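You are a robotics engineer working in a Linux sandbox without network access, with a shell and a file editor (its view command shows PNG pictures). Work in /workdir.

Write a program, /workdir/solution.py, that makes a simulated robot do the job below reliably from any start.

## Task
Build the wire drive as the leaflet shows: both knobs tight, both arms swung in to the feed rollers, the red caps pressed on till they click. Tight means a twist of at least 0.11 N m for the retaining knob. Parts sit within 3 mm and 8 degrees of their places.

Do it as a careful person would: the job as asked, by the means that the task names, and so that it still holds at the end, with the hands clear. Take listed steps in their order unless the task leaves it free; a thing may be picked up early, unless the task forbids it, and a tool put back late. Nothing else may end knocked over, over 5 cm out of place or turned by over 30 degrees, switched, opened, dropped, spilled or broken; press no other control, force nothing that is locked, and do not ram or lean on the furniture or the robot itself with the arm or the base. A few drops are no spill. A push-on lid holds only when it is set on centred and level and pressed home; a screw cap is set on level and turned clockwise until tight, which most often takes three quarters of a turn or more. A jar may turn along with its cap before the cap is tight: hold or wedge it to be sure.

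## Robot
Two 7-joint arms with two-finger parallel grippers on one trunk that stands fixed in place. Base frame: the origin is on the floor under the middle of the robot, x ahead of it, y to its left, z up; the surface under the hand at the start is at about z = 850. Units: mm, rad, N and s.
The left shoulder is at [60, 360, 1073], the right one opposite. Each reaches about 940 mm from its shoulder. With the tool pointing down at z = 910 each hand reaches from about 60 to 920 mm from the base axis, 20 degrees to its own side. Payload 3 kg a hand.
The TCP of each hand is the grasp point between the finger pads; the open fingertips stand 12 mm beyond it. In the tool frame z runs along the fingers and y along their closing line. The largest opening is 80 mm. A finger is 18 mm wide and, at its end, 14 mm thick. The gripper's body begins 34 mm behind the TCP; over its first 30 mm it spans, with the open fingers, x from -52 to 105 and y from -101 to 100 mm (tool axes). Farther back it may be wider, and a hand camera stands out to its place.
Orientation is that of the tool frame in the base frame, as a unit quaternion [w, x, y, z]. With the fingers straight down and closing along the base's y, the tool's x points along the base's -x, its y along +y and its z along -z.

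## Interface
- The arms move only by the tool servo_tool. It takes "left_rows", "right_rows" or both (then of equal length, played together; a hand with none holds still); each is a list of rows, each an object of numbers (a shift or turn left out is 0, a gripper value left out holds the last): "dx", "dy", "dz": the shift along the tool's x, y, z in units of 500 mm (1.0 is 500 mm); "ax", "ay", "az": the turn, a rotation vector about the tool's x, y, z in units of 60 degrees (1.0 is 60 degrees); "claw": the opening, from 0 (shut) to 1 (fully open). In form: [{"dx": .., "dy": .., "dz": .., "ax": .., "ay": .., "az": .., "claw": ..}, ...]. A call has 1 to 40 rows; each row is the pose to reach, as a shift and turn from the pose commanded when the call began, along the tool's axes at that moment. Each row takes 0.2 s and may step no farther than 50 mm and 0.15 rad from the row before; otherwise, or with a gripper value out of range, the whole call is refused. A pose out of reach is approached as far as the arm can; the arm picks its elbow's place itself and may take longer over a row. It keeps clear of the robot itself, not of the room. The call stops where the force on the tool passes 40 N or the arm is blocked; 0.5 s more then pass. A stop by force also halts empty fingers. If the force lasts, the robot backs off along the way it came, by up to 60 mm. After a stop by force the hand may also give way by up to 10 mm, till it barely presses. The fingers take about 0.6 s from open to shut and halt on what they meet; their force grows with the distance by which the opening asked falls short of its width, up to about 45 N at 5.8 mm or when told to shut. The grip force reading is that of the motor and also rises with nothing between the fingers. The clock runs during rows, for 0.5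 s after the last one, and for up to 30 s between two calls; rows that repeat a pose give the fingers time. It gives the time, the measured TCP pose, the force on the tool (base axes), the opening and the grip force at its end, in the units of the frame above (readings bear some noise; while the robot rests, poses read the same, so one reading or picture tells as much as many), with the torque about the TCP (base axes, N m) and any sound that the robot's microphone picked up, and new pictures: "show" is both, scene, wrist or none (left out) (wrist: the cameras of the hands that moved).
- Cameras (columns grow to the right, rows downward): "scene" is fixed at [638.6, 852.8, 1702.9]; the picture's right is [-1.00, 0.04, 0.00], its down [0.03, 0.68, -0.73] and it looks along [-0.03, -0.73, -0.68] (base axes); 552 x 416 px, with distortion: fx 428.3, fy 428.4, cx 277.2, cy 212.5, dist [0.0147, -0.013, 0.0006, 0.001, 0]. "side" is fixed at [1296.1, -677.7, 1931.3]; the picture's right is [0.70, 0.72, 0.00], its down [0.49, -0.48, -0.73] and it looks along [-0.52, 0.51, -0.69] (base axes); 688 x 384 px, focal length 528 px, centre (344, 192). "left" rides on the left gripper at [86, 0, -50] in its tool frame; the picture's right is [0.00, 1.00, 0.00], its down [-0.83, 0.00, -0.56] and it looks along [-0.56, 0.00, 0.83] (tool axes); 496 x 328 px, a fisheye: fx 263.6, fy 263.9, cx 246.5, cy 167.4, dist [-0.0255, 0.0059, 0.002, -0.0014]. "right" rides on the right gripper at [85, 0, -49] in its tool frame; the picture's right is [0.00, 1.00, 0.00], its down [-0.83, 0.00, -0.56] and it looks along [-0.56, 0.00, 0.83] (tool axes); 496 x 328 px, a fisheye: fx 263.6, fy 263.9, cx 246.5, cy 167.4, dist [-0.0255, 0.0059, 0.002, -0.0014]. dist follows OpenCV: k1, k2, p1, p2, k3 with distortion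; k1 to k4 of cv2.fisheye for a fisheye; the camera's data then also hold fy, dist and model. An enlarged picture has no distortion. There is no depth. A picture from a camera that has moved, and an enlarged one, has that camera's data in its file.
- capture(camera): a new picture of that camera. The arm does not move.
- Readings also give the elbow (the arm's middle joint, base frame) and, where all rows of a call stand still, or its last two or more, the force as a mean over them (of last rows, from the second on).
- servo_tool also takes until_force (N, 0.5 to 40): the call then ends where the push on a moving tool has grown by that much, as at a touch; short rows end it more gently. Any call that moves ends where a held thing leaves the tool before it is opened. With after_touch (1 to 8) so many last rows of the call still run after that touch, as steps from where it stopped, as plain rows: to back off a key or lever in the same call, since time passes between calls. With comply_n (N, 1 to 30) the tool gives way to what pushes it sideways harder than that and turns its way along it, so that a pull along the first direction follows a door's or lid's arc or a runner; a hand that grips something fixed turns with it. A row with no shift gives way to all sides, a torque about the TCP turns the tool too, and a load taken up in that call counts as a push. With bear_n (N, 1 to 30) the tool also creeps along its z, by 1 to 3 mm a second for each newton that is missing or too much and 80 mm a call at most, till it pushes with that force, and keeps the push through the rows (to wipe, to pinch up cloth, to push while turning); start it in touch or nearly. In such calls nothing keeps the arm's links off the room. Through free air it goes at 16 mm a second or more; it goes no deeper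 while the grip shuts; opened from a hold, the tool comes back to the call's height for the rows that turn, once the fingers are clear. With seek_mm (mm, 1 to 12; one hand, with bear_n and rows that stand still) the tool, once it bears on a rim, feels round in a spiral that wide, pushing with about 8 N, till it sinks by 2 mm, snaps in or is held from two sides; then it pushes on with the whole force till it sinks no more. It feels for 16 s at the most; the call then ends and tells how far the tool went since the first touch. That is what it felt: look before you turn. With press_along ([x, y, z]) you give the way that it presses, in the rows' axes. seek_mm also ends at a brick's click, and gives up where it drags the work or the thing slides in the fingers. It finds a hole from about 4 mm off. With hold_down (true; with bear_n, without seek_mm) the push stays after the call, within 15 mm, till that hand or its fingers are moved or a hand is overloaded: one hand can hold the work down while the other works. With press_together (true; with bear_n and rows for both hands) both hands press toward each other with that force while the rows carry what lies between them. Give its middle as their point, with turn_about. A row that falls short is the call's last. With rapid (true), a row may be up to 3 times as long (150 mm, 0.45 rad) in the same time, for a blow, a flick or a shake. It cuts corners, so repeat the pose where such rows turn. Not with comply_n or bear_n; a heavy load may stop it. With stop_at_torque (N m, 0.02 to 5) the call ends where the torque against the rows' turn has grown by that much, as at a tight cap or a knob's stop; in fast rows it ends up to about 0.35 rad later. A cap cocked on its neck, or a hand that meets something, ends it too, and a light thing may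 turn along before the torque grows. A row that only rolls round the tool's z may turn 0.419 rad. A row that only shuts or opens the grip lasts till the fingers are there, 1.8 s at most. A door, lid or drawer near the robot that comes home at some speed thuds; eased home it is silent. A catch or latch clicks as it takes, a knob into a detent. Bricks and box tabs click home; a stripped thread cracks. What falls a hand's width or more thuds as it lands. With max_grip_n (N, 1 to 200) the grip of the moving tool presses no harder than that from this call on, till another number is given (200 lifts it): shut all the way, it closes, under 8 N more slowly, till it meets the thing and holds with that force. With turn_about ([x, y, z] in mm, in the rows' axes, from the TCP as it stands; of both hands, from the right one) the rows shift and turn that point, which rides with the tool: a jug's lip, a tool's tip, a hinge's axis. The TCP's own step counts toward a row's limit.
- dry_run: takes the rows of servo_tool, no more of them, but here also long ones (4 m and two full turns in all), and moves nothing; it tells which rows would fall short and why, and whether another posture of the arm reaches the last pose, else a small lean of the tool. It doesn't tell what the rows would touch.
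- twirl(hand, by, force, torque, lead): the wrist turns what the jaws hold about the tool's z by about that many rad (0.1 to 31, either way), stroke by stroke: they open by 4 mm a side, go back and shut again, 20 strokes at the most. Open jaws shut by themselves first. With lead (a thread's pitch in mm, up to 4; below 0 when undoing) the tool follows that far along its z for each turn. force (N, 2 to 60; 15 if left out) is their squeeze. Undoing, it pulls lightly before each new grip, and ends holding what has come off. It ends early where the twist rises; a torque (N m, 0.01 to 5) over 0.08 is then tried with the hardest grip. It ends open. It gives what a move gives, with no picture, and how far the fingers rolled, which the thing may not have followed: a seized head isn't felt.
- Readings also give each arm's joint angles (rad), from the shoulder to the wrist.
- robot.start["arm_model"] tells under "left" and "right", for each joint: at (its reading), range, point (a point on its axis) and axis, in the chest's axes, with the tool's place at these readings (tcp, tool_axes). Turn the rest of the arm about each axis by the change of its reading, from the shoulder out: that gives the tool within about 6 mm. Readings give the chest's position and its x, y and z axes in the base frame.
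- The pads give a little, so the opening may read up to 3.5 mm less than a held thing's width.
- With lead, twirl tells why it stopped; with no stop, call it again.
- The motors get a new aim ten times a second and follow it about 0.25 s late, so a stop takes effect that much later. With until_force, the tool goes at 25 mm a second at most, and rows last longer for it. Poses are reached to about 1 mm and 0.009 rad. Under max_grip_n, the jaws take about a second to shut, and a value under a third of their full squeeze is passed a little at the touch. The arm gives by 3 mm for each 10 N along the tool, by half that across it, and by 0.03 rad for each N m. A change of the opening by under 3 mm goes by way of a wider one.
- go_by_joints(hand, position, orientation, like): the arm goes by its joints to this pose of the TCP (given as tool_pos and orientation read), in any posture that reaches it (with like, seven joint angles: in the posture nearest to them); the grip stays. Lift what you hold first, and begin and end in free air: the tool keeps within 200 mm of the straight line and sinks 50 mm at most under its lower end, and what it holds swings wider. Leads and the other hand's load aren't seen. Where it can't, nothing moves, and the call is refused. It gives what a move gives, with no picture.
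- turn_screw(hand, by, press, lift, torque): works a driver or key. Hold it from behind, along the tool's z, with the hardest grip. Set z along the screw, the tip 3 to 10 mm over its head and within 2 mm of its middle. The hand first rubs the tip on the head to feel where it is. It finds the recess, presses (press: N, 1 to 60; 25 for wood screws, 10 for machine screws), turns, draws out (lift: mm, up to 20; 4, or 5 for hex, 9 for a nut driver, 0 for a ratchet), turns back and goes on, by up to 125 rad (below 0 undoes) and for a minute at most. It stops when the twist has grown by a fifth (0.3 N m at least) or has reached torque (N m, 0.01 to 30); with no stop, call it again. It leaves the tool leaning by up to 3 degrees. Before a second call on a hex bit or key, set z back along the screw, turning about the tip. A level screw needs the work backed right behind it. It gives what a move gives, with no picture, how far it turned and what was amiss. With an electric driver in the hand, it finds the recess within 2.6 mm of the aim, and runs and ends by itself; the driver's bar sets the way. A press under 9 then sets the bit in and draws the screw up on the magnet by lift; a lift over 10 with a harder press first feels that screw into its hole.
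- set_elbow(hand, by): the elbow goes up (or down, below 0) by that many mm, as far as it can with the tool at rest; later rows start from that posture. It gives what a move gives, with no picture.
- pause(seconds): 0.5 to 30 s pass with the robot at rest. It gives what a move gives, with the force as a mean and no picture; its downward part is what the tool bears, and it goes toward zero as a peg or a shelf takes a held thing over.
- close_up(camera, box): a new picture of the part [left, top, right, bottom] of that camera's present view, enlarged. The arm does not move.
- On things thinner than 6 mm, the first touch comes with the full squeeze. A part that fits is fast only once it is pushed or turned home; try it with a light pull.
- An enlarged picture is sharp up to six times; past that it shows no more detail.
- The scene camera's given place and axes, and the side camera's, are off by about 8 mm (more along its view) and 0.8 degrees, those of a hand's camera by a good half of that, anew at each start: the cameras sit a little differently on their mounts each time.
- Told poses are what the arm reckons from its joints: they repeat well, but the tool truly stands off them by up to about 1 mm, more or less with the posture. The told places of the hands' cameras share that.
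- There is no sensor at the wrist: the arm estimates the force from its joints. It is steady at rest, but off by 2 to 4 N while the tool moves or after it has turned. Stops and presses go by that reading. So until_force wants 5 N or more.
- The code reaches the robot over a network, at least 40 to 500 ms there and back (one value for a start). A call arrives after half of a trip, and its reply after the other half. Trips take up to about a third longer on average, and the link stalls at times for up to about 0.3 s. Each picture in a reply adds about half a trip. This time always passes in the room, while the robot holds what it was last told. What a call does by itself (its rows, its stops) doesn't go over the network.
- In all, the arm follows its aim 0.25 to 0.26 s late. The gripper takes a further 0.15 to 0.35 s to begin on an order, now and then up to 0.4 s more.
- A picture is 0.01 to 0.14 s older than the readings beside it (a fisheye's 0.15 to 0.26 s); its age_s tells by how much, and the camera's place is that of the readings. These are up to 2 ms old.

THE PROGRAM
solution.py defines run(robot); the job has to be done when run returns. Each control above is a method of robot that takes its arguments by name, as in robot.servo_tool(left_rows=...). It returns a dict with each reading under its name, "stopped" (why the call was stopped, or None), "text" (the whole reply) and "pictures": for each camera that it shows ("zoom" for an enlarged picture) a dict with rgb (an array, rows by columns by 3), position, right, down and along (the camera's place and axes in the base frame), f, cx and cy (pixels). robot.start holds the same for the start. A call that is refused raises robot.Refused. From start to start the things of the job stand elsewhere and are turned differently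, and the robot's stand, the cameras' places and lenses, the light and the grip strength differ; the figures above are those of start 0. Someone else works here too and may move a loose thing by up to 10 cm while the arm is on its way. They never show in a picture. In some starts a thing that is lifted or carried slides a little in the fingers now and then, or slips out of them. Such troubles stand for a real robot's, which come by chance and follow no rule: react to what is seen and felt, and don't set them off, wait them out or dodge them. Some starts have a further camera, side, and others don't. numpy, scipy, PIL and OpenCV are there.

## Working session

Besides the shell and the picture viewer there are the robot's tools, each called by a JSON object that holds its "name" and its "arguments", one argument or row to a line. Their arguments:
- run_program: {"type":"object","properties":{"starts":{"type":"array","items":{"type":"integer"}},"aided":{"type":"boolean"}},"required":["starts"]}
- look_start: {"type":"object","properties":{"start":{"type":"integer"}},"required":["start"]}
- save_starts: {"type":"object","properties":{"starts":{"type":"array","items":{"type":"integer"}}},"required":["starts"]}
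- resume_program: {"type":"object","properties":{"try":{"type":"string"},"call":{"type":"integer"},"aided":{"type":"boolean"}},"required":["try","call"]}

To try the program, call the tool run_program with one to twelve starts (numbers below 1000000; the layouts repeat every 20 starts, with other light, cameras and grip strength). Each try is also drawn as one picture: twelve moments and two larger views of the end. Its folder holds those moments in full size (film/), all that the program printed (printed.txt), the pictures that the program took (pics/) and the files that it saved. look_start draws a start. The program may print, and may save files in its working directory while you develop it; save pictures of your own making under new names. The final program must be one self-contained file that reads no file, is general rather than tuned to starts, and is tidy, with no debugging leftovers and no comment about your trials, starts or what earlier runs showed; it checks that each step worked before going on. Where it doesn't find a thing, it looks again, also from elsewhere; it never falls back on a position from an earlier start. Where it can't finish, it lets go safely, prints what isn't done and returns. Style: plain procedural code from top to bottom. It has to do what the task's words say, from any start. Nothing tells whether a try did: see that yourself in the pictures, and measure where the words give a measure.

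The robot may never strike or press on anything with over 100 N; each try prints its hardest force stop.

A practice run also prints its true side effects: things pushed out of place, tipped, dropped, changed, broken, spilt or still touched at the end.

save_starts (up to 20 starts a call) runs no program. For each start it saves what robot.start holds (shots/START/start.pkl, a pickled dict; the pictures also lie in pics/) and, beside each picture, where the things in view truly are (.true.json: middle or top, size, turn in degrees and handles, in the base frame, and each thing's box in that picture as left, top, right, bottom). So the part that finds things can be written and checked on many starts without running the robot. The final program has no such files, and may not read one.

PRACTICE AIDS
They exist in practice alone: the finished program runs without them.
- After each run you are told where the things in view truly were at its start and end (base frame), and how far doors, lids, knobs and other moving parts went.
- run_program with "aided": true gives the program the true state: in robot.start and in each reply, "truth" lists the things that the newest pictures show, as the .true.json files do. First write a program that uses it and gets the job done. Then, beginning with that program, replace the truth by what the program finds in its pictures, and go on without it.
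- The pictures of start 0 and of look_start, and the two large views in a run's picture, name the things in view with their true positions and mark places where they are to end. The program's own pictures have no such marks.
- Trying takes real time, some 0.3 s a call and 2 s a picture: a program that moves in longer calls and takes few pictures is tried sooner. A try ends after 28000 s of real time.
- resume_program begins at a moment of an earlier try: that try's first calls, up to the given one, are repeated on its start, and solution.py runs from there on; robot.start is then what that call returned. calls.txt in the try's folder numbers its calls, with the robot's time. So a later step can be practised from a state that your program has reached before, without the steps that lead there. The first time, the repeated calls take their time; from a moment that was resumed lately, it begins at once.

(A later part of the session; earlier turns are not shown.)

View /workdir/m.png

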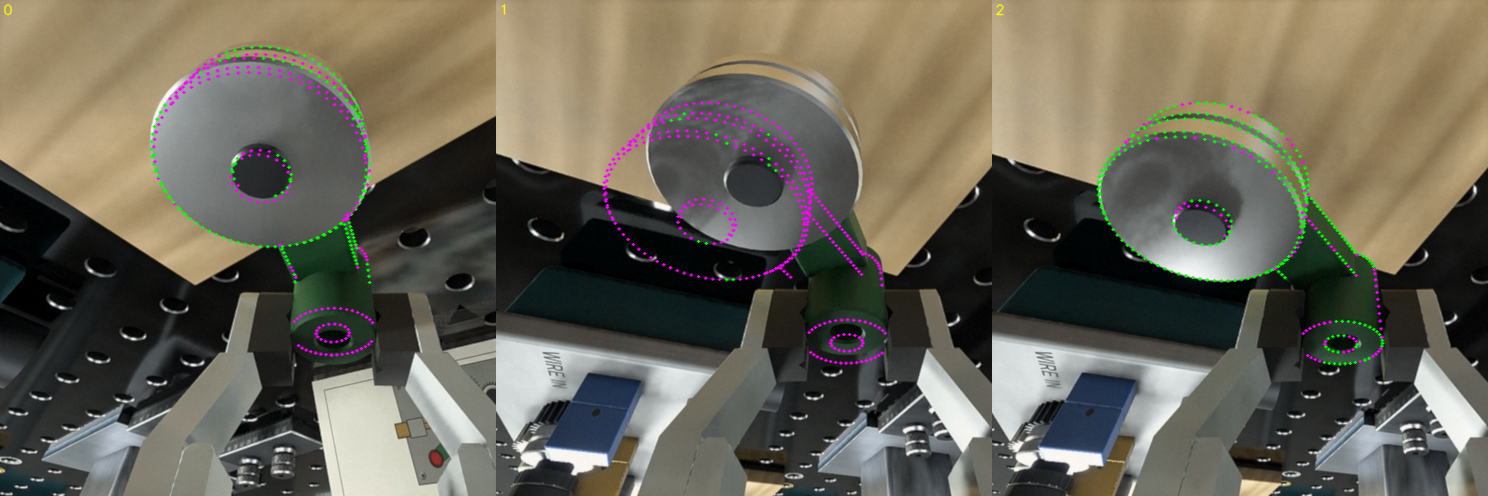

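```bash
cd /workdir && ls && wc -l src/*
```

```text
bak
dev
m.png
m1.png
m2.png
pics
runs
shots
solution.py
src
start0
   15 src/00_head.py
   78 src/10_math.py
  142 src/20_shapes.py
  162 src/30_things.py
  163 src/40_fit.py
   65 src/45_scan.py
  206 src/50_robot.py
  140 src/55_room.py
  105 src/60_calibrate.py
  305 src/65_find.py
  210 src/70_plan.py
  119 src/75_handle.py
  159 src/80_install.py
   88 src/90_run.py
 1957 total
```

```bash
cd /workdir && cat src/00_head.py src/10_math.py src/20_shapes.py src/30_things.py
```

```text
"""Builds the wire drive of the leaflet.

The hand cameras are calibrated on the housing. Each part is then found by its edges, picked up, turned the right
way up if need be, measured in the fingers, put on its pins and checked. Lengths are in mm, angles in degrees.
"""
import contextlib
import itertools

import cv2
import numpy as np
from scipy import ndimage
from scipy.optimize import least_squares
from scipy.spatial.transform import Rotation


# ---------------------------------------------------------------- poses

def rot(vector):
    return cv2.Rodrigues(np.asarray(vector, float))[0]


def rotvec(matrix):
    return Rotation.from_matrix(matrix).as_rotvec()


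def rx(degrees):
    return rot([np.radians(degrees), 0, 0])


def ry(degrees):
    return rot([0, np.radians(degrees), 0])


def rz(degrees):
    return rot([0, 0, np.radians(degrees)])


def unit(v):
    v = np.asarray(v, float)
    return v / np.maximum(np.linalg.norm(v, axis=-1, keepdims=True), 1e-9)


def norm(v):
    return float(np.linalg.norm(v))


def frame(place=(0, 0, 0), axes=None):
    """A pose as a 4 x 4 matrix."""
    T = np.eye(4)
    T[:3, 3] = place
    if axes is not None:
        T[:3, :3] = axes
    return T


def inv(T):
    return frame(-T[:3, :3].T @ T[:3, 3], T[:3, :3].T)


def apply(T, points):
    return np.asarray(points, float) @ T[:3, :3].T + T[:3, 3]


def shifted(T, by):
    return frame(by) @ T


def turned(T, axes, about=None):
    """The pose T turned by a rotation of the outer frame about a point (its own origin if none)."""
    about = T[:3, 3] if about is None else np.asarray(about, float)
    return frame(about - axes @ about, axes) @ T


def angle(a, b):
    return float(np.degrees(np.arccos(np.clip(unit(a) @ unit(b), -1, 1))))


def heading(v):
    return float(np.degrees(np.arctan2(v[1], v[0])))


def wrap(degrees, period=360.0):
    return (degrees + period / 2) % period - period / 2


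def swing(a, b):
    """The least rotation that takes direction a to direction b."""
    axis = np.cross(a, b)
    if norm(axis) < 1e-9:
        axis = np.cross(a, [0.6, 0.8, 0.01])
    return rot(unit(axis) * np.radians(angle(a, b)))


# ---------------------------------------------------------------- shapes
# A shape is a list of solids (for hiding and for clearance) and a table of edge samples with the columns
# point, tangent, the normals of the two faces that meet there, length, and its sort.

SHARP, OUTLINE_ONLY, BUSY, PLAIN = 0, 1, 12, 13


def edge_rows(a, b, n1, n2, step, sort=SHARP):
    a, b = np.asarray(a, float), np.asarray(b, float)
    n = max(1, round(norm(b - a) / step))
    return [np.r_[a + (b - a) * (i + 0.5) / n, unit(b - a), n1, n2, norm(b - a) / n, sort] for i in range(n)]


def placed(rows, T):
    rows = np.array(rows)
    rows[:, :3] = apply(T, rows[:, :3])
    for i in (3, 6, 9):
        rows[:, i:i + 3] = rows[:, i:i + 3] @ T[:3, :3].T
    return rows


def lathe(profile, T=np.eye(4), step=1.5, hidden=()):
    """Edges of a body of revolution; its (radius, z) profile runs outward below and inward on top."""
    profile = np.array(profile, float)
    way = unit(np.diff(profile, axis=0))
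    normals = np.c_[way[:, 1], -way[:, 0]]
    rows = []
    for i in range(1, len(profile) - 1):
        r, z = profile[i]
        n = max(12, round(2 * np.pi * r / step))
        for a in np.arange(n) * 2 * np.pi / n if i not in hidden else []:
            c, s = np.cos(a), np.sin(a)
            faces = [(q * c, q * s, w) for q, w in normals[i - 1:i + 1]]
            rows.append(np.r_[r * c, r * s, z, -s, c, 0, faces[0], faces[1], 2 * np.pi * r / n, SHARP])
    for (r0, z0), (r1, z1), (q, w) in zip(profile, profile[1:], normals):
        if q > 0.5 and z1 - z0 > 1.9:
            for a in np.arange(48) * np.pi / 24:
                c, s = np.cos(a), np.sin(a)
                faces = [(q * np.cos(a + d), q * np.sin(a + d), w) for d in (-np.pi / 48, np.pi / 48)]
                rows += edge_rows([r0 * c, r0 * s, z0], [r1 * c, r1 * s, z1], *faces, 1.5 * step, OUTLINE_ONLY)
    return placed(rows, T)


def prism(outline, z0, z1, step=1.5, posts=None):
    """Edges of an upright prism on an anticlockwise outline; posts picks the corners with upright edges."""
    outline = np.array(outline, float)
    way = unit(np.roll(outline, -1, 0) - outline)
    normals = np.c_[way[:, 1], -way[:, 0], np.zeros(len(way))]
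    rows = []
    for i, (a, b) in enumerate(zip(outline, np.roll(outline, -1, 0))):
        rows += edge_rows([*a, z1], [*b, z1], normals[i], [0, 0, 1], step)
        rows += edge_rows([*a, z0], [*b, z0], normals[i], [0, 0, -1], step)
        if posts is None or posts(i):
            rows += edge_rows([*a, z0], [*a, z1], normals[i - 1], normals[i], step if posts is None else 3 * step)
    return np.array(rows)


def block(lo, hi, step=1.5):
    return prism([(lo[0], lo[1]), (hi[0], lo[1]), (hi[0], hi[1]), (lo[0], hi[1])], lo[2], hi[2], step)


def seam(x, y, z):
    """A level line round a block of these half widths."""
    corners = [(-x, -y, z), (x, -y, z), (x, y, z), (-x, y, z)]
    normals = [(0, -1, 0), (1, 0, 0), (0, 1, 0), (-1, 0, 0)]
    return np.array([r for i, n in enumerate(normals) for r in edge_rows(corners[i], corners[(i + 1) % 4], n, n, 1.5)])


def ring(radius, centre, normal):
    """A circle on a face: the mouth of a hole or a mark."""
    rows = lathe([(radius + 1, 0), (radius, 0), (radius - 1, 0)], frame(centre, swing([0, 0, 1], normal)), 1.2)
    return rows


def teeth(count, root, tip, z0, z1, root_half, tip_half):
    outline = []
    for k in range(count):
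        for r, y in ((root, -root_half), (tip, -tip_half), (tip, tip_half), (root, root_half)):
            outline.append((rz(360 * k / count) @ [r, y, 0])[:2])
    return prism(outline, z0, z1, 2.0, lambda i: i % 4 in (1, 2))


def fringe(radius, height):
    """How a toothed wheel looks, however it is turned: busy round the rim, plain on the faces."""
    rows, length = [], radius * np.pi / 12
    for way, along, up in (rz(a).T for a in range(0, 360, 10)):
        rows.append(np.r_[radius * way + up * height / 2, along, way, way, length, BUSY])
        for level, normal in (0 * up, -up), (height * up, up):
            rows.append(np.r_[radius * way + level, along, normal, normal, length, BUSY])
            rows.append(np.r_[(radius - 5) * way + level, along, normal, normal, length, PLAIN])
    return np.array(rows)


def cylinder(radius, z0, z1, T=np.eye(4)):
    return True, inv(T @ frame([0, 0, (z0 + z1) / 2])), np.array([radius, radius, (z1 - z0) / 2])


def box(lo, hi, T=np.eye(4)):
    return False, inv(T @ frame(np.add(lo, hi) / 2)), np.subtract(hi, lo) / 2.0


def moved(solids, T):
    back = inv(T)
    return [(is_round, into @ back, half) for is_round, into, half in solids]


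def distance(solids, points):
    """Distance of each point from the nearest solid, below 0 inside it."""
    best = np.full(len(points), 1e3)
    for is_round, into, half in solids:
        p = np.abs(apply(into, points))
        d = np.c_[np.hypot(p[:, 0], p[:, 1]) - half[0], p[:, 2] - half[2]] if is_round else p - half
        best = np.minimum(best, np.linalg.norm(np.maximum(d, 0), axis=1) + np.minimum(d.max(1), 0))
    return best


def lowest(solids, T):
    """The height of the lowest point of solids at a pose, or at each of several."""
    levels = []
    for is_round, into, half in solids:
        row = (T @ inv(into))[..., 2, :]
        wide = np.hypot(row[..., 0], row[..., 1]) * half[0] if is_round else np.abs(row[..., :2]) @ half[:2]
        levels.append(row[..., 3] - np.abs(row[..., 2]) * half[2] - wide)
    return np.min(levels, axis=0)


def hidden_by(solids, points, eye, shrink):
    """Which points have a solid, made smaller by shrink, between them and the eye."""
    hidden = np.zeros(len(points), bool)
    for is_round, into, half in solids:
        p, half = apply(into, points), half - shrink
        d = apply(into, eye) - p
        d[np.abs(d) < 1e-9] = 1e-9
        near, far = -p / d - half / np.abs(d), -p / d + half / np.abs(d)
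        if is_round:
            a, b = d[:, 0] ** 2 + d[:, 1] ** 2, p[:, 0] * d[:, 0] + p[:, 1] * d[:, 1]
            reach = np.sqrt(np.maximum(b * b - a * (p[:, 0] ** 2 + p[:, 1] ** 2 - half[0] ** 2), 0))
            near[:, :2], far[:, :2] = ((-b - reach) / a)[:, None], ((-b + reach) / a)[:, None]
        hidden |= np.maximum(near.max(1), 0) < np.minimum(far.min(1), 1)
    return hidden


# ---------------------------------------------------------------- the things of the job
# A part's frame has its origin in the middle of its foot, z up. The housing's has it in the middle of the plate's top.

def make_shape(edges, solids, rough=None, pattern=None, two_faced=False, **more):
    """edges are for the last fit, rough ones for the first, and the pattern is what a search looks for."""
    return dict(edges=np.vstack(edges), rough=np.vstack(rough or edges), pattern=np.vstack(pattern or rough or edges),
                solids=solids, two_faced=two_faced, **more)


def hold(width, z0, z1, aim, broad=0.0, T=np.eye(4)):
    """A place for the pads: they close along y of T, that far apart, on a patch from z0 to z1, aimed at a height."""
    patch = [[x, 0, z] for x in np.linspace(-broad, broad, 9 if broad else 1) for z in np.arange(z0 + 0.25, z1, 0.5)]
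    return dict(T=T, width=width, aim=aim, patch=np.array(patch), height=z1 - z0, spins=range(0, 360, 180 if broad else 10))


def rest(lie, step=360, span=360, leans=False):
    """A way to lie on a level face, with the turns about the upright that a search has to try."""
    return dict(axes=[rz(yaw) @ lie for yaw in range(0, span, step)], leans=leans)


def stud(x, y, radius, height, bevel):
    return lathe([(radius + 1, 0), (radius, 0), (radius, height - bevel), (radius - bevel, height), (0, height)],
                 frame([x, y, 0]), 1.0, hidden=(1,))


def drum(radius, z0, z1, T=np.eye(4)):
    return lathe([(0, z0), (radius, z0), (radius, z1), (0, z1)], T, 2.0)


def make_housing():
    edges = [block([-69.5, -119.5, -7.3], [69.5, 119.5, -0.7], 12.0), block([-11.8, -111.8, 0], [11.8, -86.2, 26.8], 6.0)]
    rough = [block([-70, -120, -8], [70, 120, 0], 6.0), block([-12, -112, 0], [12, -86, 27], 4.0)]
    solids = [box([-70, -120, -8], [70, 120, 0]), box([-62, -112, -50], [62, 112, -8]), box([-12, -112, 0], [12, -86, 27]),
              cylinder(17, 60, 96, frame([0, 50, -28], ry(90)))]
    for x, y in itertools.product((-60, 60), (-110, 110)):
        edges.append(lathe([(5, 0), (4.2, 0), (4.2, 0.5), (0, 0.5)], frame([x, y, 0]), 0.8))
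        rough.append(ring(4.2, [x, y, 0], [0, 0, 1]))
    for pin in [(-35.9, 0, 5, 18, 1.2), (42, 82, 4, 31, 1.2), (42, -82, 4, 31, 1.2),
                *((x, y, 2.5, 12, 0.9) for x in (-7, 7) for y in (0, 88))]:
        edges.append(stud(*pin))
        solids.append(cylinder(pin[2], 0, pin[3], frame([pin[0], pin[1], 0])))
    for y in (-36, 36):
        T = frame([-19, y, 0])
        edges.append(lathe([(6, 0), (5, 0), (5, 20.6), (4, 21.6), (3.95, 29.5), (3, 30.5), (0, 30.5)], T, 1.0, hidden=(1,)))
        solids += [cylinder(5, 0, 21, T), cylinder(4, 21, 30.5, T)]
    wire = frame([0, 0, 16], rx(-90))
    edges += [lathe([(0, -86), (4, -86), (4, -63), (2, -61), (0, -61)], wire, hidden=(1,)),
              lathe([(0, -134), (10, -134), (10, -112), (0, -112)], wire, hidden=(1, 2))]
    rough += edges[-2:]
    solids += [cylinder(4, -86, -61, wire), cylinder(10, -134, -112, wire)]
    return make_shape(edges, solids, rough)


def make_guide(x, tube):
    edges = [block([-x + 0.15, -12.85, 0.1], [x - 0.15, 12.85, 29.9]), seam(x, 13, 12.9), ring(1.6, [-x, 0, 16], [-1, 0, 0]),
             *(ring(2.9, [0, y, 0], [0, 0, -1]) for y in (-7, 7))]
    solids = [box([-x, -13, 0], [x, 13, 30])]
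    holds = [hold(26, 0, 30, 19, 6)]
    if tube:
        holds.append(hold(38, 11, 21, 16, 4, frame([9, 0, 0], rz(90))))
        wire = frame([0, 0, 16], ry(90))
        edges.append(lathe([(5, x), (4, x), (4, 26), (2, 28), (0, 28)], wire))
        solids.append(cylinder(4, x, 27, wire))
    else:
        holds.append(hold(16, 0, 30, 19, 6, frame(axes=rz(90))))
        edges.append(ring(1.6, [x, 0, 16], [1, 0, 0]))
    holds.append(hold(30, -13, 13, 0, 6, frame([0, 0, 15], rx(90))))
    period = 360 if tube else 180
    rests = [rest(lie, 10, period, True) for lie in (rx(0), rx(90), ry(-90))] + [rest(ry(54), 15)] * tube
    return make_shape(edges, solids, holds=holds, rests=rests, tips=14, middle=[0, 0, 15], period=period,
                      flips=[rx(180), ry(180), rz(180)], colour='blue' if tube else 'brass')


def make_pinion():
    more = [lathe([(11, 10), (10, 10), (9.9, 19.9), (0, 20)], hidden=(1,)), ring(5.3, [0, 0, 20], [0, 0, 1]), ring(5.25, [0, 0, 0], [0, 0, -1])]
    return make_shape([teeth(25, 17.25, 20.2, 0, 10, 1.36, 0.64)] + more, [cylinder(18.4, 0, 10), cylinder(10, 10, 20)],
                      more, [fringe(18.6, 10)] + more, holds=[hold(20, 10, 20, 15), hold(37, 0, 10, 5)], tips=11.2,
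                      rests=[rest(rx(0), leans=True), rest(rx(180), leans=True), rest(rx(90), 10), rest(rx(130), 30)],
                      middle=[0, 0, 5], period=360 / 25, flips=[rx(180)], colour='grey')


def make_gear():
    more = [ring(5.23, [0, 0, 10], [0, 0, 1]), ring(5.23, [0, 0, 0], [0, 0, -1])]
    return make_shape([teeth(28, 19.35, 22.2, 0, 10, 1.35, 0.63)] + more, [cylinder(20.5, 0, 10)],
                      more, [fringe(20.7, 10)] + more, holds=[hold(41, 0, 10, 5)], tips=1.8,
                      rests=[rest(rx(0), leans=True), rest(rx(90), 10, 180)], middle=[0, 0, 5], period=360 / 28, flips=[], colour='grey',
                      two_faced=True)


def wheel(z, T=np.eye(4)):
    return lathe([(0, z), (17.9, z), (18.5, z + 0.6), (18.5, z + 5), (17.5, z + 6), (18.5, z + 7), (18.5, z + 11.4),
                  (17.9, z + 12), (0, z + 12)], T, hidden=(4,))


def make_roller():
    more = [ring(5.25, [0, 0, 12], [0, 0, 1]), ring(5.25, [0, 0, 0], [0, 0, -1])]
    return make_shape([wheel(0)] + more, [cylinder(18.4, 0, 12)], [drum(18.4, 0.2, 11.8)] + more, holds=[hold(37, 0, 12, 6)], tips=2.2,
                      rests=[rest(rx(0), leans=True), rest(rx(90), 10, 180)], middle=[0, 0, 6], period=0, flips=[], colour='grey',
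                      two_faced=True)


def make_knob():
    edges = lathe([(4.35, 8), (4.35, 0.6), (4.95, 0), (8.4, 0), (9, 0.6), (9, 5), (13.5, 5), (14, 5.5), (14, 10.5), (13.5, 11),
                   (14, 11.5), (14, 17.5), (13.5, 18), (0, 18)], step=1.2, hidden=(9,))
    rough = lathe([(4.6, 8), (4.6, 0), (8.8, 0), (8.8, 5), (13.9, 5), (13.9, 11), (13.9, 18), (0, 18)])
    return make_shape([edges], [cylinder(8.9, 0, 5), cylinder(13.9, 5, 18)], [rough], holds=[hold(28, 5, 18, 11.5)], tips=10.8,
                      rests=[rest(rx(0), leans=True), rest(rx(180), leans=True), rest(rx(90), 10), rest(rx(45), 30)],
                      middle=[0, 0, 11.5], period=0, flips=[rx(180)], colour='grey')


def make_arm():
    end = frame([ARM_LENGTH, 0, 0])
    more = [lathe([(4.25, 8), (4.25, 0), (10.9, 0), (10.9, 22), (4.25, 22), (4.25, 8)]), block([0, -8.9, 0.1], [ARM_LENGTH, 8.9, 8.4]),
            lathe([(6, 22), (5, 22), (5, 23.4), (0, 23.4)], end)]
    solids = [cylinder(11, 0, 22), box([0, -9, 0], [ARM_LENGTH, 9, 8.5]), cylinder(18.4, 10, 22, end), cylinder(9, 0, 10, end),
              cylinder(5, 22, 23.5, end)]
    return make_shape([wheel(10, end)] + more, solids, [drum(18.4, 10, 22, end)] + more,
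                      holds=[hold(22, 0, 22, 12), hold(37, 10, 22, 16, T=end)], tips=10,
                      rests=[rest(rx(0), 6, leans=True)] + [rest(rx(roll), 8) for roll in (90, 180, -90)],
                      middle=[32, 0, 12], period=360, flips=[], colour='green')


def make_cap():
    edges = lathe([(4.2, 8), (4.2, 0), (9.9, 0), (10, 8.3), (10, 14), (8, 16), (0, 16)], step=1.2)
    return make_shape([edges], [cylinder(9.9, 0, 14.4), cylinder(8.4, 14, 16)], holds=[hold(20, 0, 14, 8)], tips=3,
                      rests=[rest(rx(0), leans=True), rest(rx(180), leans=True), rest(rx(90), 10)],
                      middle=[0, 0, 8], period=0, flips=[rx(180)], colour='red')


ARM_LENGTH = 51.45
PLATE_HEIGHT = 50.0
PLATE_SIZE = np.array([140.0, 240.0])
BOARD_SIZE = np.array([200.0, 260.0, 16.0])
HOUSING = make_housing()
BOARD = make_shape([block([-99.5, -129.5, 0], [99.5, 129.5, 15.5], 6.0)], [box([-100, -130, 0], [100, 130, 16])])
SHAPES = {'inlet guide': make_guide(10, True), 'middle guide': make_guide(8, False), 'pinion': make_pinion(),
          'gear': make_gear(), 'roller': make_roller(), 'knob': make_knob(), 'arm': make_arm(), 'cap': make_cap()}


def make_site(name, kind, place, top, yaw=0.0):
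    """Where a part goes, in the housing's frame, with the height of its pin's top and the edges seen round that pin."""
    edges, foot = HOUSING['edges'], frame([*place[:2], 0])
    marks = [edges[(np.linalg.norm(edges[:, :2] - place[:2], axis=1) < 11) & (edges[:, 2] > 0)]]
    solids = list(HOUSING['solids'])
    if kind == 'knob':
        marks.append(wheel(10, foot))
        solids.append(cylinder(18.4, 0, 22, foot))
    if kind == 'cap':
        marks.append(lathe([(12, 9), (11, 9), (11, 21.4), (10.4, 22), (0, 22)], foot, 1.0, hidden=(1,)))
        solids.append(cylinder(10.9, 0, 22, foot))
    return dict(name=name, kind=kind, pin=tuple(place[:2]), seat=frame(place, rz(yaw)), rise=top - place[2],
                marks=make_shape(marks, solids, period=0))


ENDS = ('first', 1), ('second', -1)
SITES = [make_site('inlet guide', 'inlet guide', [0, 88, 0], 12, -90), make_site('middle guide', 'middle guide', [0, 0, 0], 12, -90),
         make_site('pinion', 'pinion', [-35.9, 0, 0], 18),
         *(make_site(f'{name} {kind}', kind, [-19, 36 * end, z], 30.5) for kind, z in (('gear', 0), ('roller', 10), ('knob', 22)) for name, end in ENDS),
         *(make_site(f'{name} arm', 'arm', [42, 82 * end, 0], 31, heading([-23, -46 * end])) for name, end in ENDS),
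         *(make_site(f'{name} cap', 'cap', [42, 82 * end, 23], 31) for name, end in ENDS)]
```

```bash
cd /workdir && cat src/40_fit.py src/45_scan.py src/50_robot.py
```

```text
# ---------------------------------------------------------------- fitting shapes to pictures

WEBER = 0.02
recent = {}


def project(pic, points):
    """Pixels and depths of points in an enlarged picture."""
    v = (points - pic['cam'][:3, 3]) @ pic['cam'][:3, :3]
    depth = np.maximum(v[..., 2], 1.0)
    return v[..., :2] / depth[..., None] * pic['f'] + pic['mid'], depth


def back_project(pic, pixel, z):
    """Where the ray through a pixel meets the level z."""
    ray = pic['cam'][:3, :3] @ np.r_[(np.asarray(pixel) - pic['mid']) / pic['f'], 1]
    return pic['cam'][:3, 3] + ray * (z - pic['cam'][2, 3]) / ray[2]


def gradients(pic, blur):
    """The colour gradient's tensor (xx, xy, yy) at a blur, in units of the picture's faintest clear edge."""
    blur = 2 ** (round(2 * np.log2(max(blur, 0.7))) / 2)
    key = id(pic), blur
    if key not in recent:
        soft = cv2.GaussianBlur(pic['rgb'].astype(np.float32), (0, 0), blur)
        gx, gy = (cv2.Sobel(soft, -1, a, 1 - a, scale=1 / 8) for a in (1, 0))
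        tensor = cv2.merge([cv2.transform(a * b, np.full((1, 3), 1 / 3)) for a, b in ((gx, gx), (gx, gy), (gy, gy))])
        noise = np.sqrt(np.percentile(tensor[::3, ::3, 0] + tensor[::3, ::3, 2], 35))
        faint = np.float32(2.0 * noise + 1.0 / np.hypot(blur, 1.0))
        if 'known' in pic:
            faint = (faint + soft.mean(2) * np.float32(WEBER / np.hypot(blur, 1.0)) + np.float32(999) * pic['known'])[..., None]
        tensor /= faint ** 2
        recent[key] = pic, tensor
    recent[key] = recent.pop(key)
    while len(recent) > 1 and sum(tensor.nbytes for _, tensor in recent.values()) > 6e7:
        del recent[next(iter(recent))]
    return recent[key][1]


def sample(image, pixels):
    pixels = pixels.astype(np.float32)
    return cv2.remap(image, pixels[..., 0], pixels[..., 1], cv2.INTER_LINEAR, borderMode=cv2.BORDER_REPLICATE)


def in_view(shape, T, pic, edges='edges'):
    """The edge samples that a picture should show: points, pixels, depths, normals in the picture, weights."""
    rows, eye = shape[edges], apply(inv(T), pic['cam'][:3, 3])
    to_eye = unit(eye - rows[:, :3])
    a, b = (to_eye * rows[:, 6:9]).sum(1), (to_eye * rows[:, 9:12]).sum(1)
    outline = a * b <= 0
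    keep = outline | ((rows[:, 13] == SHARP) & (np.maximum(a, b) > 0.1))
    keep[keep] = ~hidden_by(shape['solids'], rows[keep, :3], eye, shape.get('shrink', 0.6))
    rows, outline = rows[keep], outline[keep]
    points = apply(T, rows[:, :3])
    pixels, depth = project(pic, points)
    along = project(pic, points + 0.1 * rows[:, 3:6] @ T[:3, :3].T)[0] - pixels
    weight = rows[:, 12] * np.minimum(np.linalg.norm(along, axis=1) * depth / pic['f'] / 0.1, 1)
    weight *= np.where(outline, 1.0, 0.7)
    keep = (pixels > 3).all(1) & (pixels < np.array(pic['rgb'].shape[1::-1]) - 4).all(1)
    keep &= ~hidden_by(pic['screens'], points, pic['cam'][:3, 3], -0.5)
    normals = unit(along)[:, ::-1] * [1, -1]
    return points[keep], pixels[keep], depth[keep], normals[keep], weight[keep]


def find_edges(pic, pixels, normals, reach, blur):
    """For each sample the offset (px) of the likeliest edge along its normal, and how clear that edge is (0 to 1)."""
    step = max(0.5, reach / 12)
    offsets = np.arange(-np.ceil(reach / step) - 1, np.ceil(reach / step) + 2) * step
    tensor = sample(gradients(pic, blur), pixels[:, None] + offsets[None, :, None] * normals[:, None])
    nx, ny = normals[:, :1], normals[:, 1:]
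    across = tensor[..., 0] * nx * nx + 2 * tensor[..., 1] * nx * ny + tensor[..., 2] * ny * ny
    lengthwise = tensor[..., 0] + tensor[..., 2] - across
    clear = np.maximum(across - 3 * lengthwise, 0) / (across + 1.0)
    strength = np.sqrt(np.maximum(across, 1e-9))
    left, mid, right = strength[:, :-2], strength[:, 1:-1], strength[:, 2:]
    merit = ((mid > left) & (mid >= right)) * clear[:, 1:-1]
    best = np.argmax(merit * mid ** 0.25 * np.exp(-1.2 * (offsets[1:-1] / reach) ** 2), axis=1)
    i = np.arange(len(best))
    left, mid, right = left[i, best], mid[i, best], right[i, best]
    fine = np.clip(0.5 * (right - left) / np.maximum(2 * mid - left - right, 1e-6), -0.5, 0.5)
    return offsets[best + 1] + fine * step, merit[i, best]


def match(shape, T, pic, reach, edges='edges'):
    """Compares a posed shape with a picture within reach (mm).

    Gives the points, the way (in space) in which each moves across its edge, its miss (mm), how clear and how
    near its edge is, and the length that it stands for."""
    points, pixels, depth, normals, weight = in_view(shape, T, pic, edges)
    if len(points) < 5:
        return np.zeros((0, 3)), np.zeros((0, 3)), np.zeros(0), np.zeros(0), np.zeros(0)
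    per_mm = pic['f'] / np.median(depth)
    reach = max(reach * per_mm, 1.6)
    offset, clear = find_edges(pic, pixels, normals, reach, reach / 3.5)
    slope = -((pixels - pic['mid']) * normals).sum(1) / pic['f']
    across = np.c_[normals, slope] @ pic['cam'][:3, :3].T
    return points, across, offset * depth / pic['f'], clear / (1 + (offset / (0.5 * reach)) ** 4), weight


def fit(shape, T, pics, reaches, prior=None, edges='edges'):
    """Moves a pose until the shape's edges lie on those of the pictures.

    prior is a pose and a 6 x 6 weight on the shift and turn away from it, both in the base's axes."""
    for reach in reaches:
        stiff, pull = np.diag([0.02] * 3 + [6.0] * 3) / reach ** 2, np.zeros(6)
        for pic in pics:
            points, across, miss, good, weight = match(shape, T, pic, reach, edges)
            J = np.c_[across, np.cross(points - T[:3, 3], across)]
            w = 0.2 * weight * good / (0.25 * reach) ** 2
            stiff, pull = stiff + J.T @ (J * w[:, None]), pull + J.T @ (w * miss)
        if prior is not None:
            stiff = stiff + prior[1]
            pull = pull + prior[1] @ np.r_[prior[0][:3, 3] - T[:3, 3], rotvec(prior[0][:3, :3] @ T[:3, :3].T)]
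        change = np.linalg.solve(stiff, pull)
        T = frame(T[:3, 3] + change[:3], rot(change[3:]) @ T[:3, :3])
    return T


def rate(shape, T, pics, reach=0.5, edges='edges'):
    """The share of the expected edges that the pictures show, and their length (mm).

    The direction in which the fewest are found counts for half, so that stripes alone do not pass."""
    found = total = 0.0
    for pic in pics:
        across, _, good, weight = match(shape, T, pic, reach, edges)[1:]
        ways = (across @ pic['cam'][:3, :2] @ np.array([rz(a)[:2, 0] for a in range(0, 180, 15)]).T) ** 4
        worst = ((good * weight) @ ways / (weight @ ways + 1)).min()
        found, total = found + (good @ weight + worst * weight.sum()) / 2, total + weight.sum()
    return float(found / max(total, 1.0)), float(total)


def merit(shape, T, pics, reach=0.5, edges='edges'):
    """The length of the edges that are found, less a price for each that is expected."""
    share, length = rate(shape, T, pics, reach, edges)
    return (share - 0.2) * length


def is_toothed(shape):
    return 0 < shape['period'] < 90


def refine(shape, start, pics, weight, reach=2.0, finest=0.4):
    """The fit that begins at a pose, first by the rough edges; weight holds it near there."""
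    stiffer = weight + is_toothed(shape) * np.diag([0, 0, 0, 1e3, 1e3, 1e3])
    T = fit(shape, start, pics, reach * np.array([1, 0.8, 0.6, 0.5]), (start, stiffer), 'rough')
    if is_toothed(shape):
        spins = [frame(axes=rz(shape['period'] * k / 6)) for k in range(6)]
        spin = max(spins, key=lambda S: merit(shape, T @ S, pics, 1.2))
        T, start = T @ spin, start @ spin
    return fit(shape, T, pics, np.geomspace(1.2, finest, 6), (start, weight))


def best_of(shape, starts, pic, weight, count=4):
    """The best fit from the likeliest of many starts, and the share of its edges found."""
    first = 'rough'
    if is_toothed(shape):
        first, starts = 'edges', [T @ frame(axes=rz(shape['period'] * k / 4)) for T in starts for k in range(4)]
    fits = []
    for start in sorted(starts, key=lambda T: -merit(shape, T, [pic], 1.2, first))[:count]:
        T = fit(shape, start, [pic], [1.5, 1.2, 0.9], (start, weight), first)
        fits.append(fit(shape, T, [pic], np.geomspace(1.2, 0.35, 6), (start, weight)))
    T = max(fits, key=lambda T: merit(shape, T, [pic], 0.4))
    return T, rate(shape, T, [pic], 0.4)[0]
# ---------------------------------------------------------------- searching pictures for shapes

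MARGIN = 90


def from_above(pic, middle, half, pitch):
    """The picture as a camera in its place would take it looking straight down, with maps of the nearness of clear
    edges in twelve directions. The maps have a cell every pitch mm at middle's level, the picture four pixels."""
    view = dict(pic, cam=frame(pic['cam'][:3, 3], np.diag([1.0, -1.0, -1.0])), f=4 * (pic['cam'][2, 3] - middle[2]) / pitch,
                mid=np.zeros(2))
    size = int(8 * half / pitch)
    view['mid'] = size / 2 - project(view, np.asarray(middle, float))[0]
    old, new = (np.array([[p['f'], 0, p['mid'][0]], [0, p['f'], p['mid'][1]], [0, 0, 1]]) @ p['cam'][:3, :3].T for p in (pic, view))
    warp = new @ np.linalg.inv(old), (size, size)
    view['rgb'] = cv2.warpPerspective(pic['rgb'], *warp, borderMode=cv2.BORDER_REPLICATE)
    inside = cv2.warpPerspective(np.ones(pic['rgb'].shape[:2], np.float32), *warp)
    if 'known' in pic:
        view['known'] = cv2.warpPerspective(pic['known'], *warp)
    xx, xy, yy = cv2.split(gradients(view, 1.4))
    maps = []
    for nx, ny in (rz(15 * k)[:2, 0].astype(np.float32) for k in range(12)):
        across = xx * nx * nx + 2 * xy * nx * ny + yy * ny * ny
        by = np.array([round(ny), round(nx)])
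        crest = (across >= np.roll(across, by, (0, 1))) & (across >= np.roll(across, -by, (0, 1)))
        clear = np.maximum(4 * across - 3 * (xx + yy), 0) / (across + 1) * crest
        wide = [cv2.dilate(clear, cv2.getStructuringElement(cv2.MORPH_ELLIPSE, (n, n)))[::4, ::4] for n in (5, 9)]
        maps.append((wide[0] + wide[1]) / 2)
    busy = cv2.blur((xx + yy) / (xx + yy + 1), (5, 5))[::4, ::4]
    maps = np.where(inside[::4, ::4] > 0.9, maps + [busy - 0.25, 0.75 - busy], np.float32(0.28))
    if 'known' in pic:
        maps = np.where(view['known'][::4, ::4] > 0, np.float32(0.3), maps)
    return dict(view, maps=np.pad(maps, ((0, 0), (MARGIN, MARGIN), (MARGIN, MARGIN)), constant_values=0.28))


def scan(view, shape, poses, spot, half, count):
    """Slides each pose within half (mm) of a spot; gives the count best places as (merit, pose)."""
    rows, eye = shape['pattern'][::len(shape['pattern']) // 300 * 2 + 1], view['cam'][:3, 3]
    poses = frame(spot) @ poses
    eyes = np.einsum('mji,mj->mi', poses[:, :3, :3], eye - poses[:, :3, 3])
    to_eye = unit(eyes[:, None] - rows[:, :3])
    a, b = (to_eye * rows[:, 6:9]).sum(2), (to_eye * rows[:, 9:12]).sum(2)
    which, row = np.nonzero((a * b <= 0) | ((rows[:, 13] != OUTLINE_ONLY) & (np.maximum(a, b) > 0.1)))
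    keep = ~hidden_by(shape['solids'], rows[row, :3], eyes[which], 0.6)
    which, row = which[keep], row[keep]
    points, ways = (np.einsum('nij,nj->ni', poses[which, :3, :3], rows[row, i:i + 3]) for i in (0, 3))
    pixels, depth = project(view, points + poses[which, :3, 3])
    along = project(view, points + poses[which, :3, 3] + ways)[0] - pixels
    weight = rows[row, 12] * np.minimum(np.linalg.norm(along, axis=1) * depth / view['f'], 1) * np.where((a * b <= 0)[which, row], 1, 0.6)
    weight = (weight * len(shape['pattern']) / len(rows)).astype(np.float32)
    direction = np.round(np.arctan2(along[:, 0], -along[:, 1]) * 12 / np.pi).astype(int) % 12
    direction = np.where(rows[row, 13] >= BUSY, rows[row, 13].astype(int), direction)
    pitch = 4 * np.median(depth) / view['f']
    n = int(half / pitch) + 1
    windows = np.lib.stride_tricks.sliding_window_view(view['maps'], (2 * n + 1, 2 * n + 1), (1, 2))
    u, v = np.clip(np.round(pixels / 4).astype(int) + MARGIN - n, 0, windows.shape[1] - 1).T
    starts = np.searchsorted(which, np.arange(len(poses) + 1))
    scores = np.array([np.tensordot(weight[i:j], windows[direction[i:j], v[i:j], u[i:j]], 1) - 0.3 * weight[i:j].sum()
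                       for i, j in zip(starts, starts[1:])])
    best, found = scores.max(0), []
    peaks = np.argwhere(best == ndimage.maximum_filter(best, 9))
    for v, u in sorted(map(tuple, peaks), key=lambda p: -best[p])[:count]:
        found.append((float(best[v, u]), shifted(poses[scores[:, v, u].argmax()], [(u - n) * pitch, (n - v) * pitch, 0])))
    return found


# ---------------------------------------------------------------- the robot

DOWN = np.diag([-1.0, 1.0, -1.0])
SIDE = {'left': 1, 'right': -1}
OTHER = {'left': 'right', 'right': 'left'}
bot = {}


class Trouble(Exception):
    """A step did not work out; the caller may look again and retry."""


def connect(robot):
    bot.update(robot=robot, reading=robot.start, lens={}, mount={}, heard='')
    for hand in SIDE:
        lens = bot['lens'][hand] = robot.start['pictures'][hand]
        axes = Rotation.from_matrix(np.array([lens['right'], lens['down'], lens['along']], float).T).as_matrix()
        bot['mount'][hand] = inv(tool(hand)) @ frame(lens['position'], axes)


def call(name, **arguments):
    try:
        reply = getattr(bot['robot'], name)(**arguments)
    except bot['robot'].Refused as refusal:
        raise Trouble(f'{name} was refused: {refusal}')
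    if 'left_tool_pos' in reply:
        bot['reading'] = reply
    bot['heard'] += ' '.join(line for line in reply['text'].splitlines() if line.startswith('heard'))
    return reply


def tool(hand):
    w, x, y, z = bot['reading'][hand + '_orientation']
    return frame(bot['reading'][hand + '_tool_pos'], Rotation.from_quat([x, y, z, w]).as_matrix())


def gap(hand):
    return bot['reading'][hand + '_finger_gap']


def force(hand):
    return np.array(bot['reading'][hand + '_contact_force'])


def joints(hand):
    return np.array(bot['reading'][hand + '_joint angles'])


def shoulder(hand):
    return np.add(bot['reading']['chest position'], bot['robot'].start['arm_model'][hand]['point'][0])


def forward(hand, angles):
    """The tool's pose at these joint angles, and each joint's axis and place."""
    model = bot['robot'].start['arm_model'][hand]
    R, t = np.eye(3), np.array(bot['reading']['chest position'], float)
    axes, places = [], []
    for axis, point, turn in zip(np.array(model['axis']), np.array(model['point']), angles - model['at']):
        axes.append(R @ axis)
        places.append(R @ point + t)
        R = R @ rot(axis * turn)
        t = places[-1] - R @ point
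    return frame(R @ model['tcp'] + t, R @ np.array(model['tool_axes']).T), np.array(axes), np.array(places)


def solve(hand, goal):
    """Joint angles with the elbow up that put the tool at goal with room to spare, or None."""
    low, high = np.array(bot['robot'].start['arm_model'][hand]['range']).T
    low, high = low + [0.1, 0.1, 0.1, 0.5, 0.1, 0.15, 0.12], high - 0.12
    if norm(goal[:3, 3] - 207 * goal[:3, 2] - shoulder(hand)) > 810:
        return None
    angles = np.array([0, 0, 0, 1.8, 0, 1.3, 0.0])
    for step in range(30):
        T, axes, places = forward(hand, angles)
        if step < 3:
            level = goal[:3, 0] @ swing(T[:3, 2], goal[:3, 2]) @ T[:3, :2]
            angles[6] += np.arctan2(level[1], level[0]) * np.sign(axes[6] @ T[:3, 2])
            T, axes, places = forward(hand, angles)
        miss = np.r_[goal[:3, 3] - T[:3, 3], 300 * cv2.Rodrigues(goal[:3, :3] @ T[:3, :3].T)[0].ravel()]
        if norm(miss) < 1.5:
            middle = (low[6] + high[6]) / 2
            angles[6] = middle + wrap(angles[6] - middle, 2 * np.pi)
            return angles if low[6] < angles[6] < high[6] else None
        J = np.vstack([np.cross(axes, T[:3, 3] - places).T, 300 * axes.T]) * [1, 1, 0.5, 1, 1, 1, 1]
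        change = J.T @ np.linalg.solve(J @ J.T + 400 * np.eye(6), miss * min(1, 250 / norm(miss)))
        angles += change * [1, 1, 0.5, 1, 1, 1, 1]
        angles[:6] = np.clip(angles[:6], low[:6], high[:6])
    return None


def split_turn(hand, goal):
    """The lean (a rotation vector) and the roll about the tool (rad) that lead to goal within the wrist's range."""
    now = tool(hand)[:3, :3]
    lean = swing(now[:, 2], goal[:3, 2])
    level = goal[:3, 0] @ lean @ now[:, :2]
    roll = np.arctan2(level[1], level[0])
    angles = solve(hand, goal) if abs(roll) > 0.8 else None
    if angles is not None:
        wanted = (angles[6] - joints(hand)[6]) * np.sign(forward(hand, angles)[1][6] @ goal[:3, 2])
        roll = wanted + wrap(roll - wanted, 2 * np.pi)
    return rotvec(lean), roll


def path(hand, goal, speed):
    """Poses, one for each row, on a straight line to goal; speed is in mm a second."""
    start = tool(hand)
    lean, roll = split_turn(hand, goal)
    shift = goal[:3, 3] - start[:3, 3]
    count = int(np.ceil(max(norm(shift) / (0.2 * speed), np.hypot(norm(lean), roll) / min(0.135, speed / 500), 1)))
    steps = np.ones(count) if count < 2 else np.r_[0.5, np.ones(count - 1), 0.45, 0.15]
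    return [frame(start[:3, 3] + s * shift, rot(s * lean) @ start[:3, :3] @ rot([0, 0, s * roll]))
            for s in np.cumsum(steps) / steps.sum()]


def play(hand, poses, opening=None, **options):
    """Takes the tool through poses, in as many calls as that needs; ends at a stop."""
    for first in range(0, len(poses), 22 if len(poses) > 26 else 26):
        back, rows = inv(tool(hand)), []
        for pose in poses[first:first + (22 if len(poses) > 26 else 26)]:
            step = back @ pose
            numbers = np.r_[step[:3, 3] / 500, rotvec(step[:3, :3]) / np.radians(60)]
            rows.append(dict(zip(('dx', 'dy', 'dz', 'ax', 'ay', 'az'), map(float, numbers))))
            if opening is not None:
                rows[-1]['claw'] = float(np.clip(opening / 80, 0, 1))
        reply = call('servo_tool', **{hand + '_rows': rows}, **options)
        if reply['stopped']:
            break
    return reply


def make_for(hand, goal, speed=220, opening=None):
    """A straight move through free air, with time at its end to come to rest; tells whether the arm got that far."""
    for _ in range(2):
        reply = play(hand, path(hand, goal, speed) + [goal], opening)
        if reply['stopped']:
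            raise Trouble(reply['stopped'])
        miss = inv(goal) @ tool(hand)
        if norm(miss[:3, 3]) < 4 and norm(rotvec(miss[:3, :3])) < 0.04:
            return True
    return False


def go(hand, goal, speed=220, opening=None):
    if not make_for(hand, goal, speed, opening):
        raise Trouble(f'the {hand} hand fell short of {np.round(goal[:3, 3])}')


def settle(hand, goal, speed=60):
    """A short move that is corrected until the tool reads as wanted."""
    for _ in range(3):
        go(hand, goal, speed)
        if norm(tool(hand)[:3, 3] - goal[:3, 3]) < 0.25:
            break


def feel(hand, goal, push, **options):
    """A slow straight move that ends at a touch; tells whether it did."""
    return bool(play(hand, path(hand, goal, options.pop('speed', 18)), until_force=push, **options)['stopped'])


def grip(hand, opening, rows=2, **options):
    return play(hand, [tool(hand)] * rows, opening, **options)


def camera(hand):
    return tool(hand) @ bot['mount'][hand]


def aimed(hand, point, away, yaw, tilt, above=5.0):
    """The tool's pose, turned by yaw and tilted by tilt, whose camera has point that far away and so many degrees
    above the middle of its picture. With a tilt of 34 the camera looks straight down."""
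    axes = rz(yaw) @ ry(tilt) @ DOWN
    mount = bot['mount'][hand]
    ray = axes @ mount[:3, :3] @ rx(above)[:, 2]
    return frame(np.asarray(point, float) - away * ray - axes @ mount[:3, 3], axes)


def zoom(hand, point, radius):
    """An enlarged picture of a ball of that radius (mm) about a point."""
    lens = bot['lens'][hand]
    v = apply(inv(camera(hand)), point)
    off = np.arctan2(np.hypot(v[0], v[1]), v[2])
    bent = off * (1 + np.polyval(list(lens['dist'])[::-1] + [0], off ** 2))
    middle = lens['f'] * bent * unit(v[:2]) + [lens['cx'], lens['cy']]
    half = max(lens['f'] * np.arctan(radius / norm(v)), 20)
    size = np.array(lens['rgb'].shape[1::-1])
    corners = np.r_[np.clip(middle - half, 0, size - 30), np.clip(middle + half, 30, size)]
    picture = call('close_up', camera=hand, box=[int(round(c)) for c in corners])['pictures']['zoom']
    return dict(rgb=np.asarray(picture['rgb']), tool=tool(hand), cam=camera(hand), f=picture['f'],
                mid=np.array([picture['cx'], picture['cy']]) - 0.5, screens=moved(finger_solids(gap(hand)), tool(hand)),
                point=np.array(point, float), radius=radius)


def mosaic(hand, point, radius):
    """The same, twice as fine: blended from four enlarged pictures."""
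    cam, size = camera(hand), 1000
    v = apply(inv(cam), point)
    f = size / 2 * v[2] / radius
    mid, rgb = size / 2 - f * v[:2] / v[2], 0
    for i, j in itertools.product((-1, 1), (-1, 1)):
        piece = zoom(hand, apply(cam, v + radius / 2 * np.array([i, j, 0])), 0.56 * radius)
        into = np.c_[f / piece['f'] * np.eye(2), mid - f / piece['f'] * piece['mid']]
        columns, rows = (np.clip(0.5 + side * (np.arange(size) - size / 2) / 40, 0, 1) for side in (i, j))
        share = np.outer(rows, columns).astype(np.float32)[..., None]
        rgb = rgb + share * cv2.warpAffine(piece['rgb'], into, (size, size), borderMode=cv2.BORDER_REPLICATE)
    return dict(piece, rgb=rgb.astype(np.uint8), f=f, mid=mid, point=np.array(point, float), radius=radius)
```

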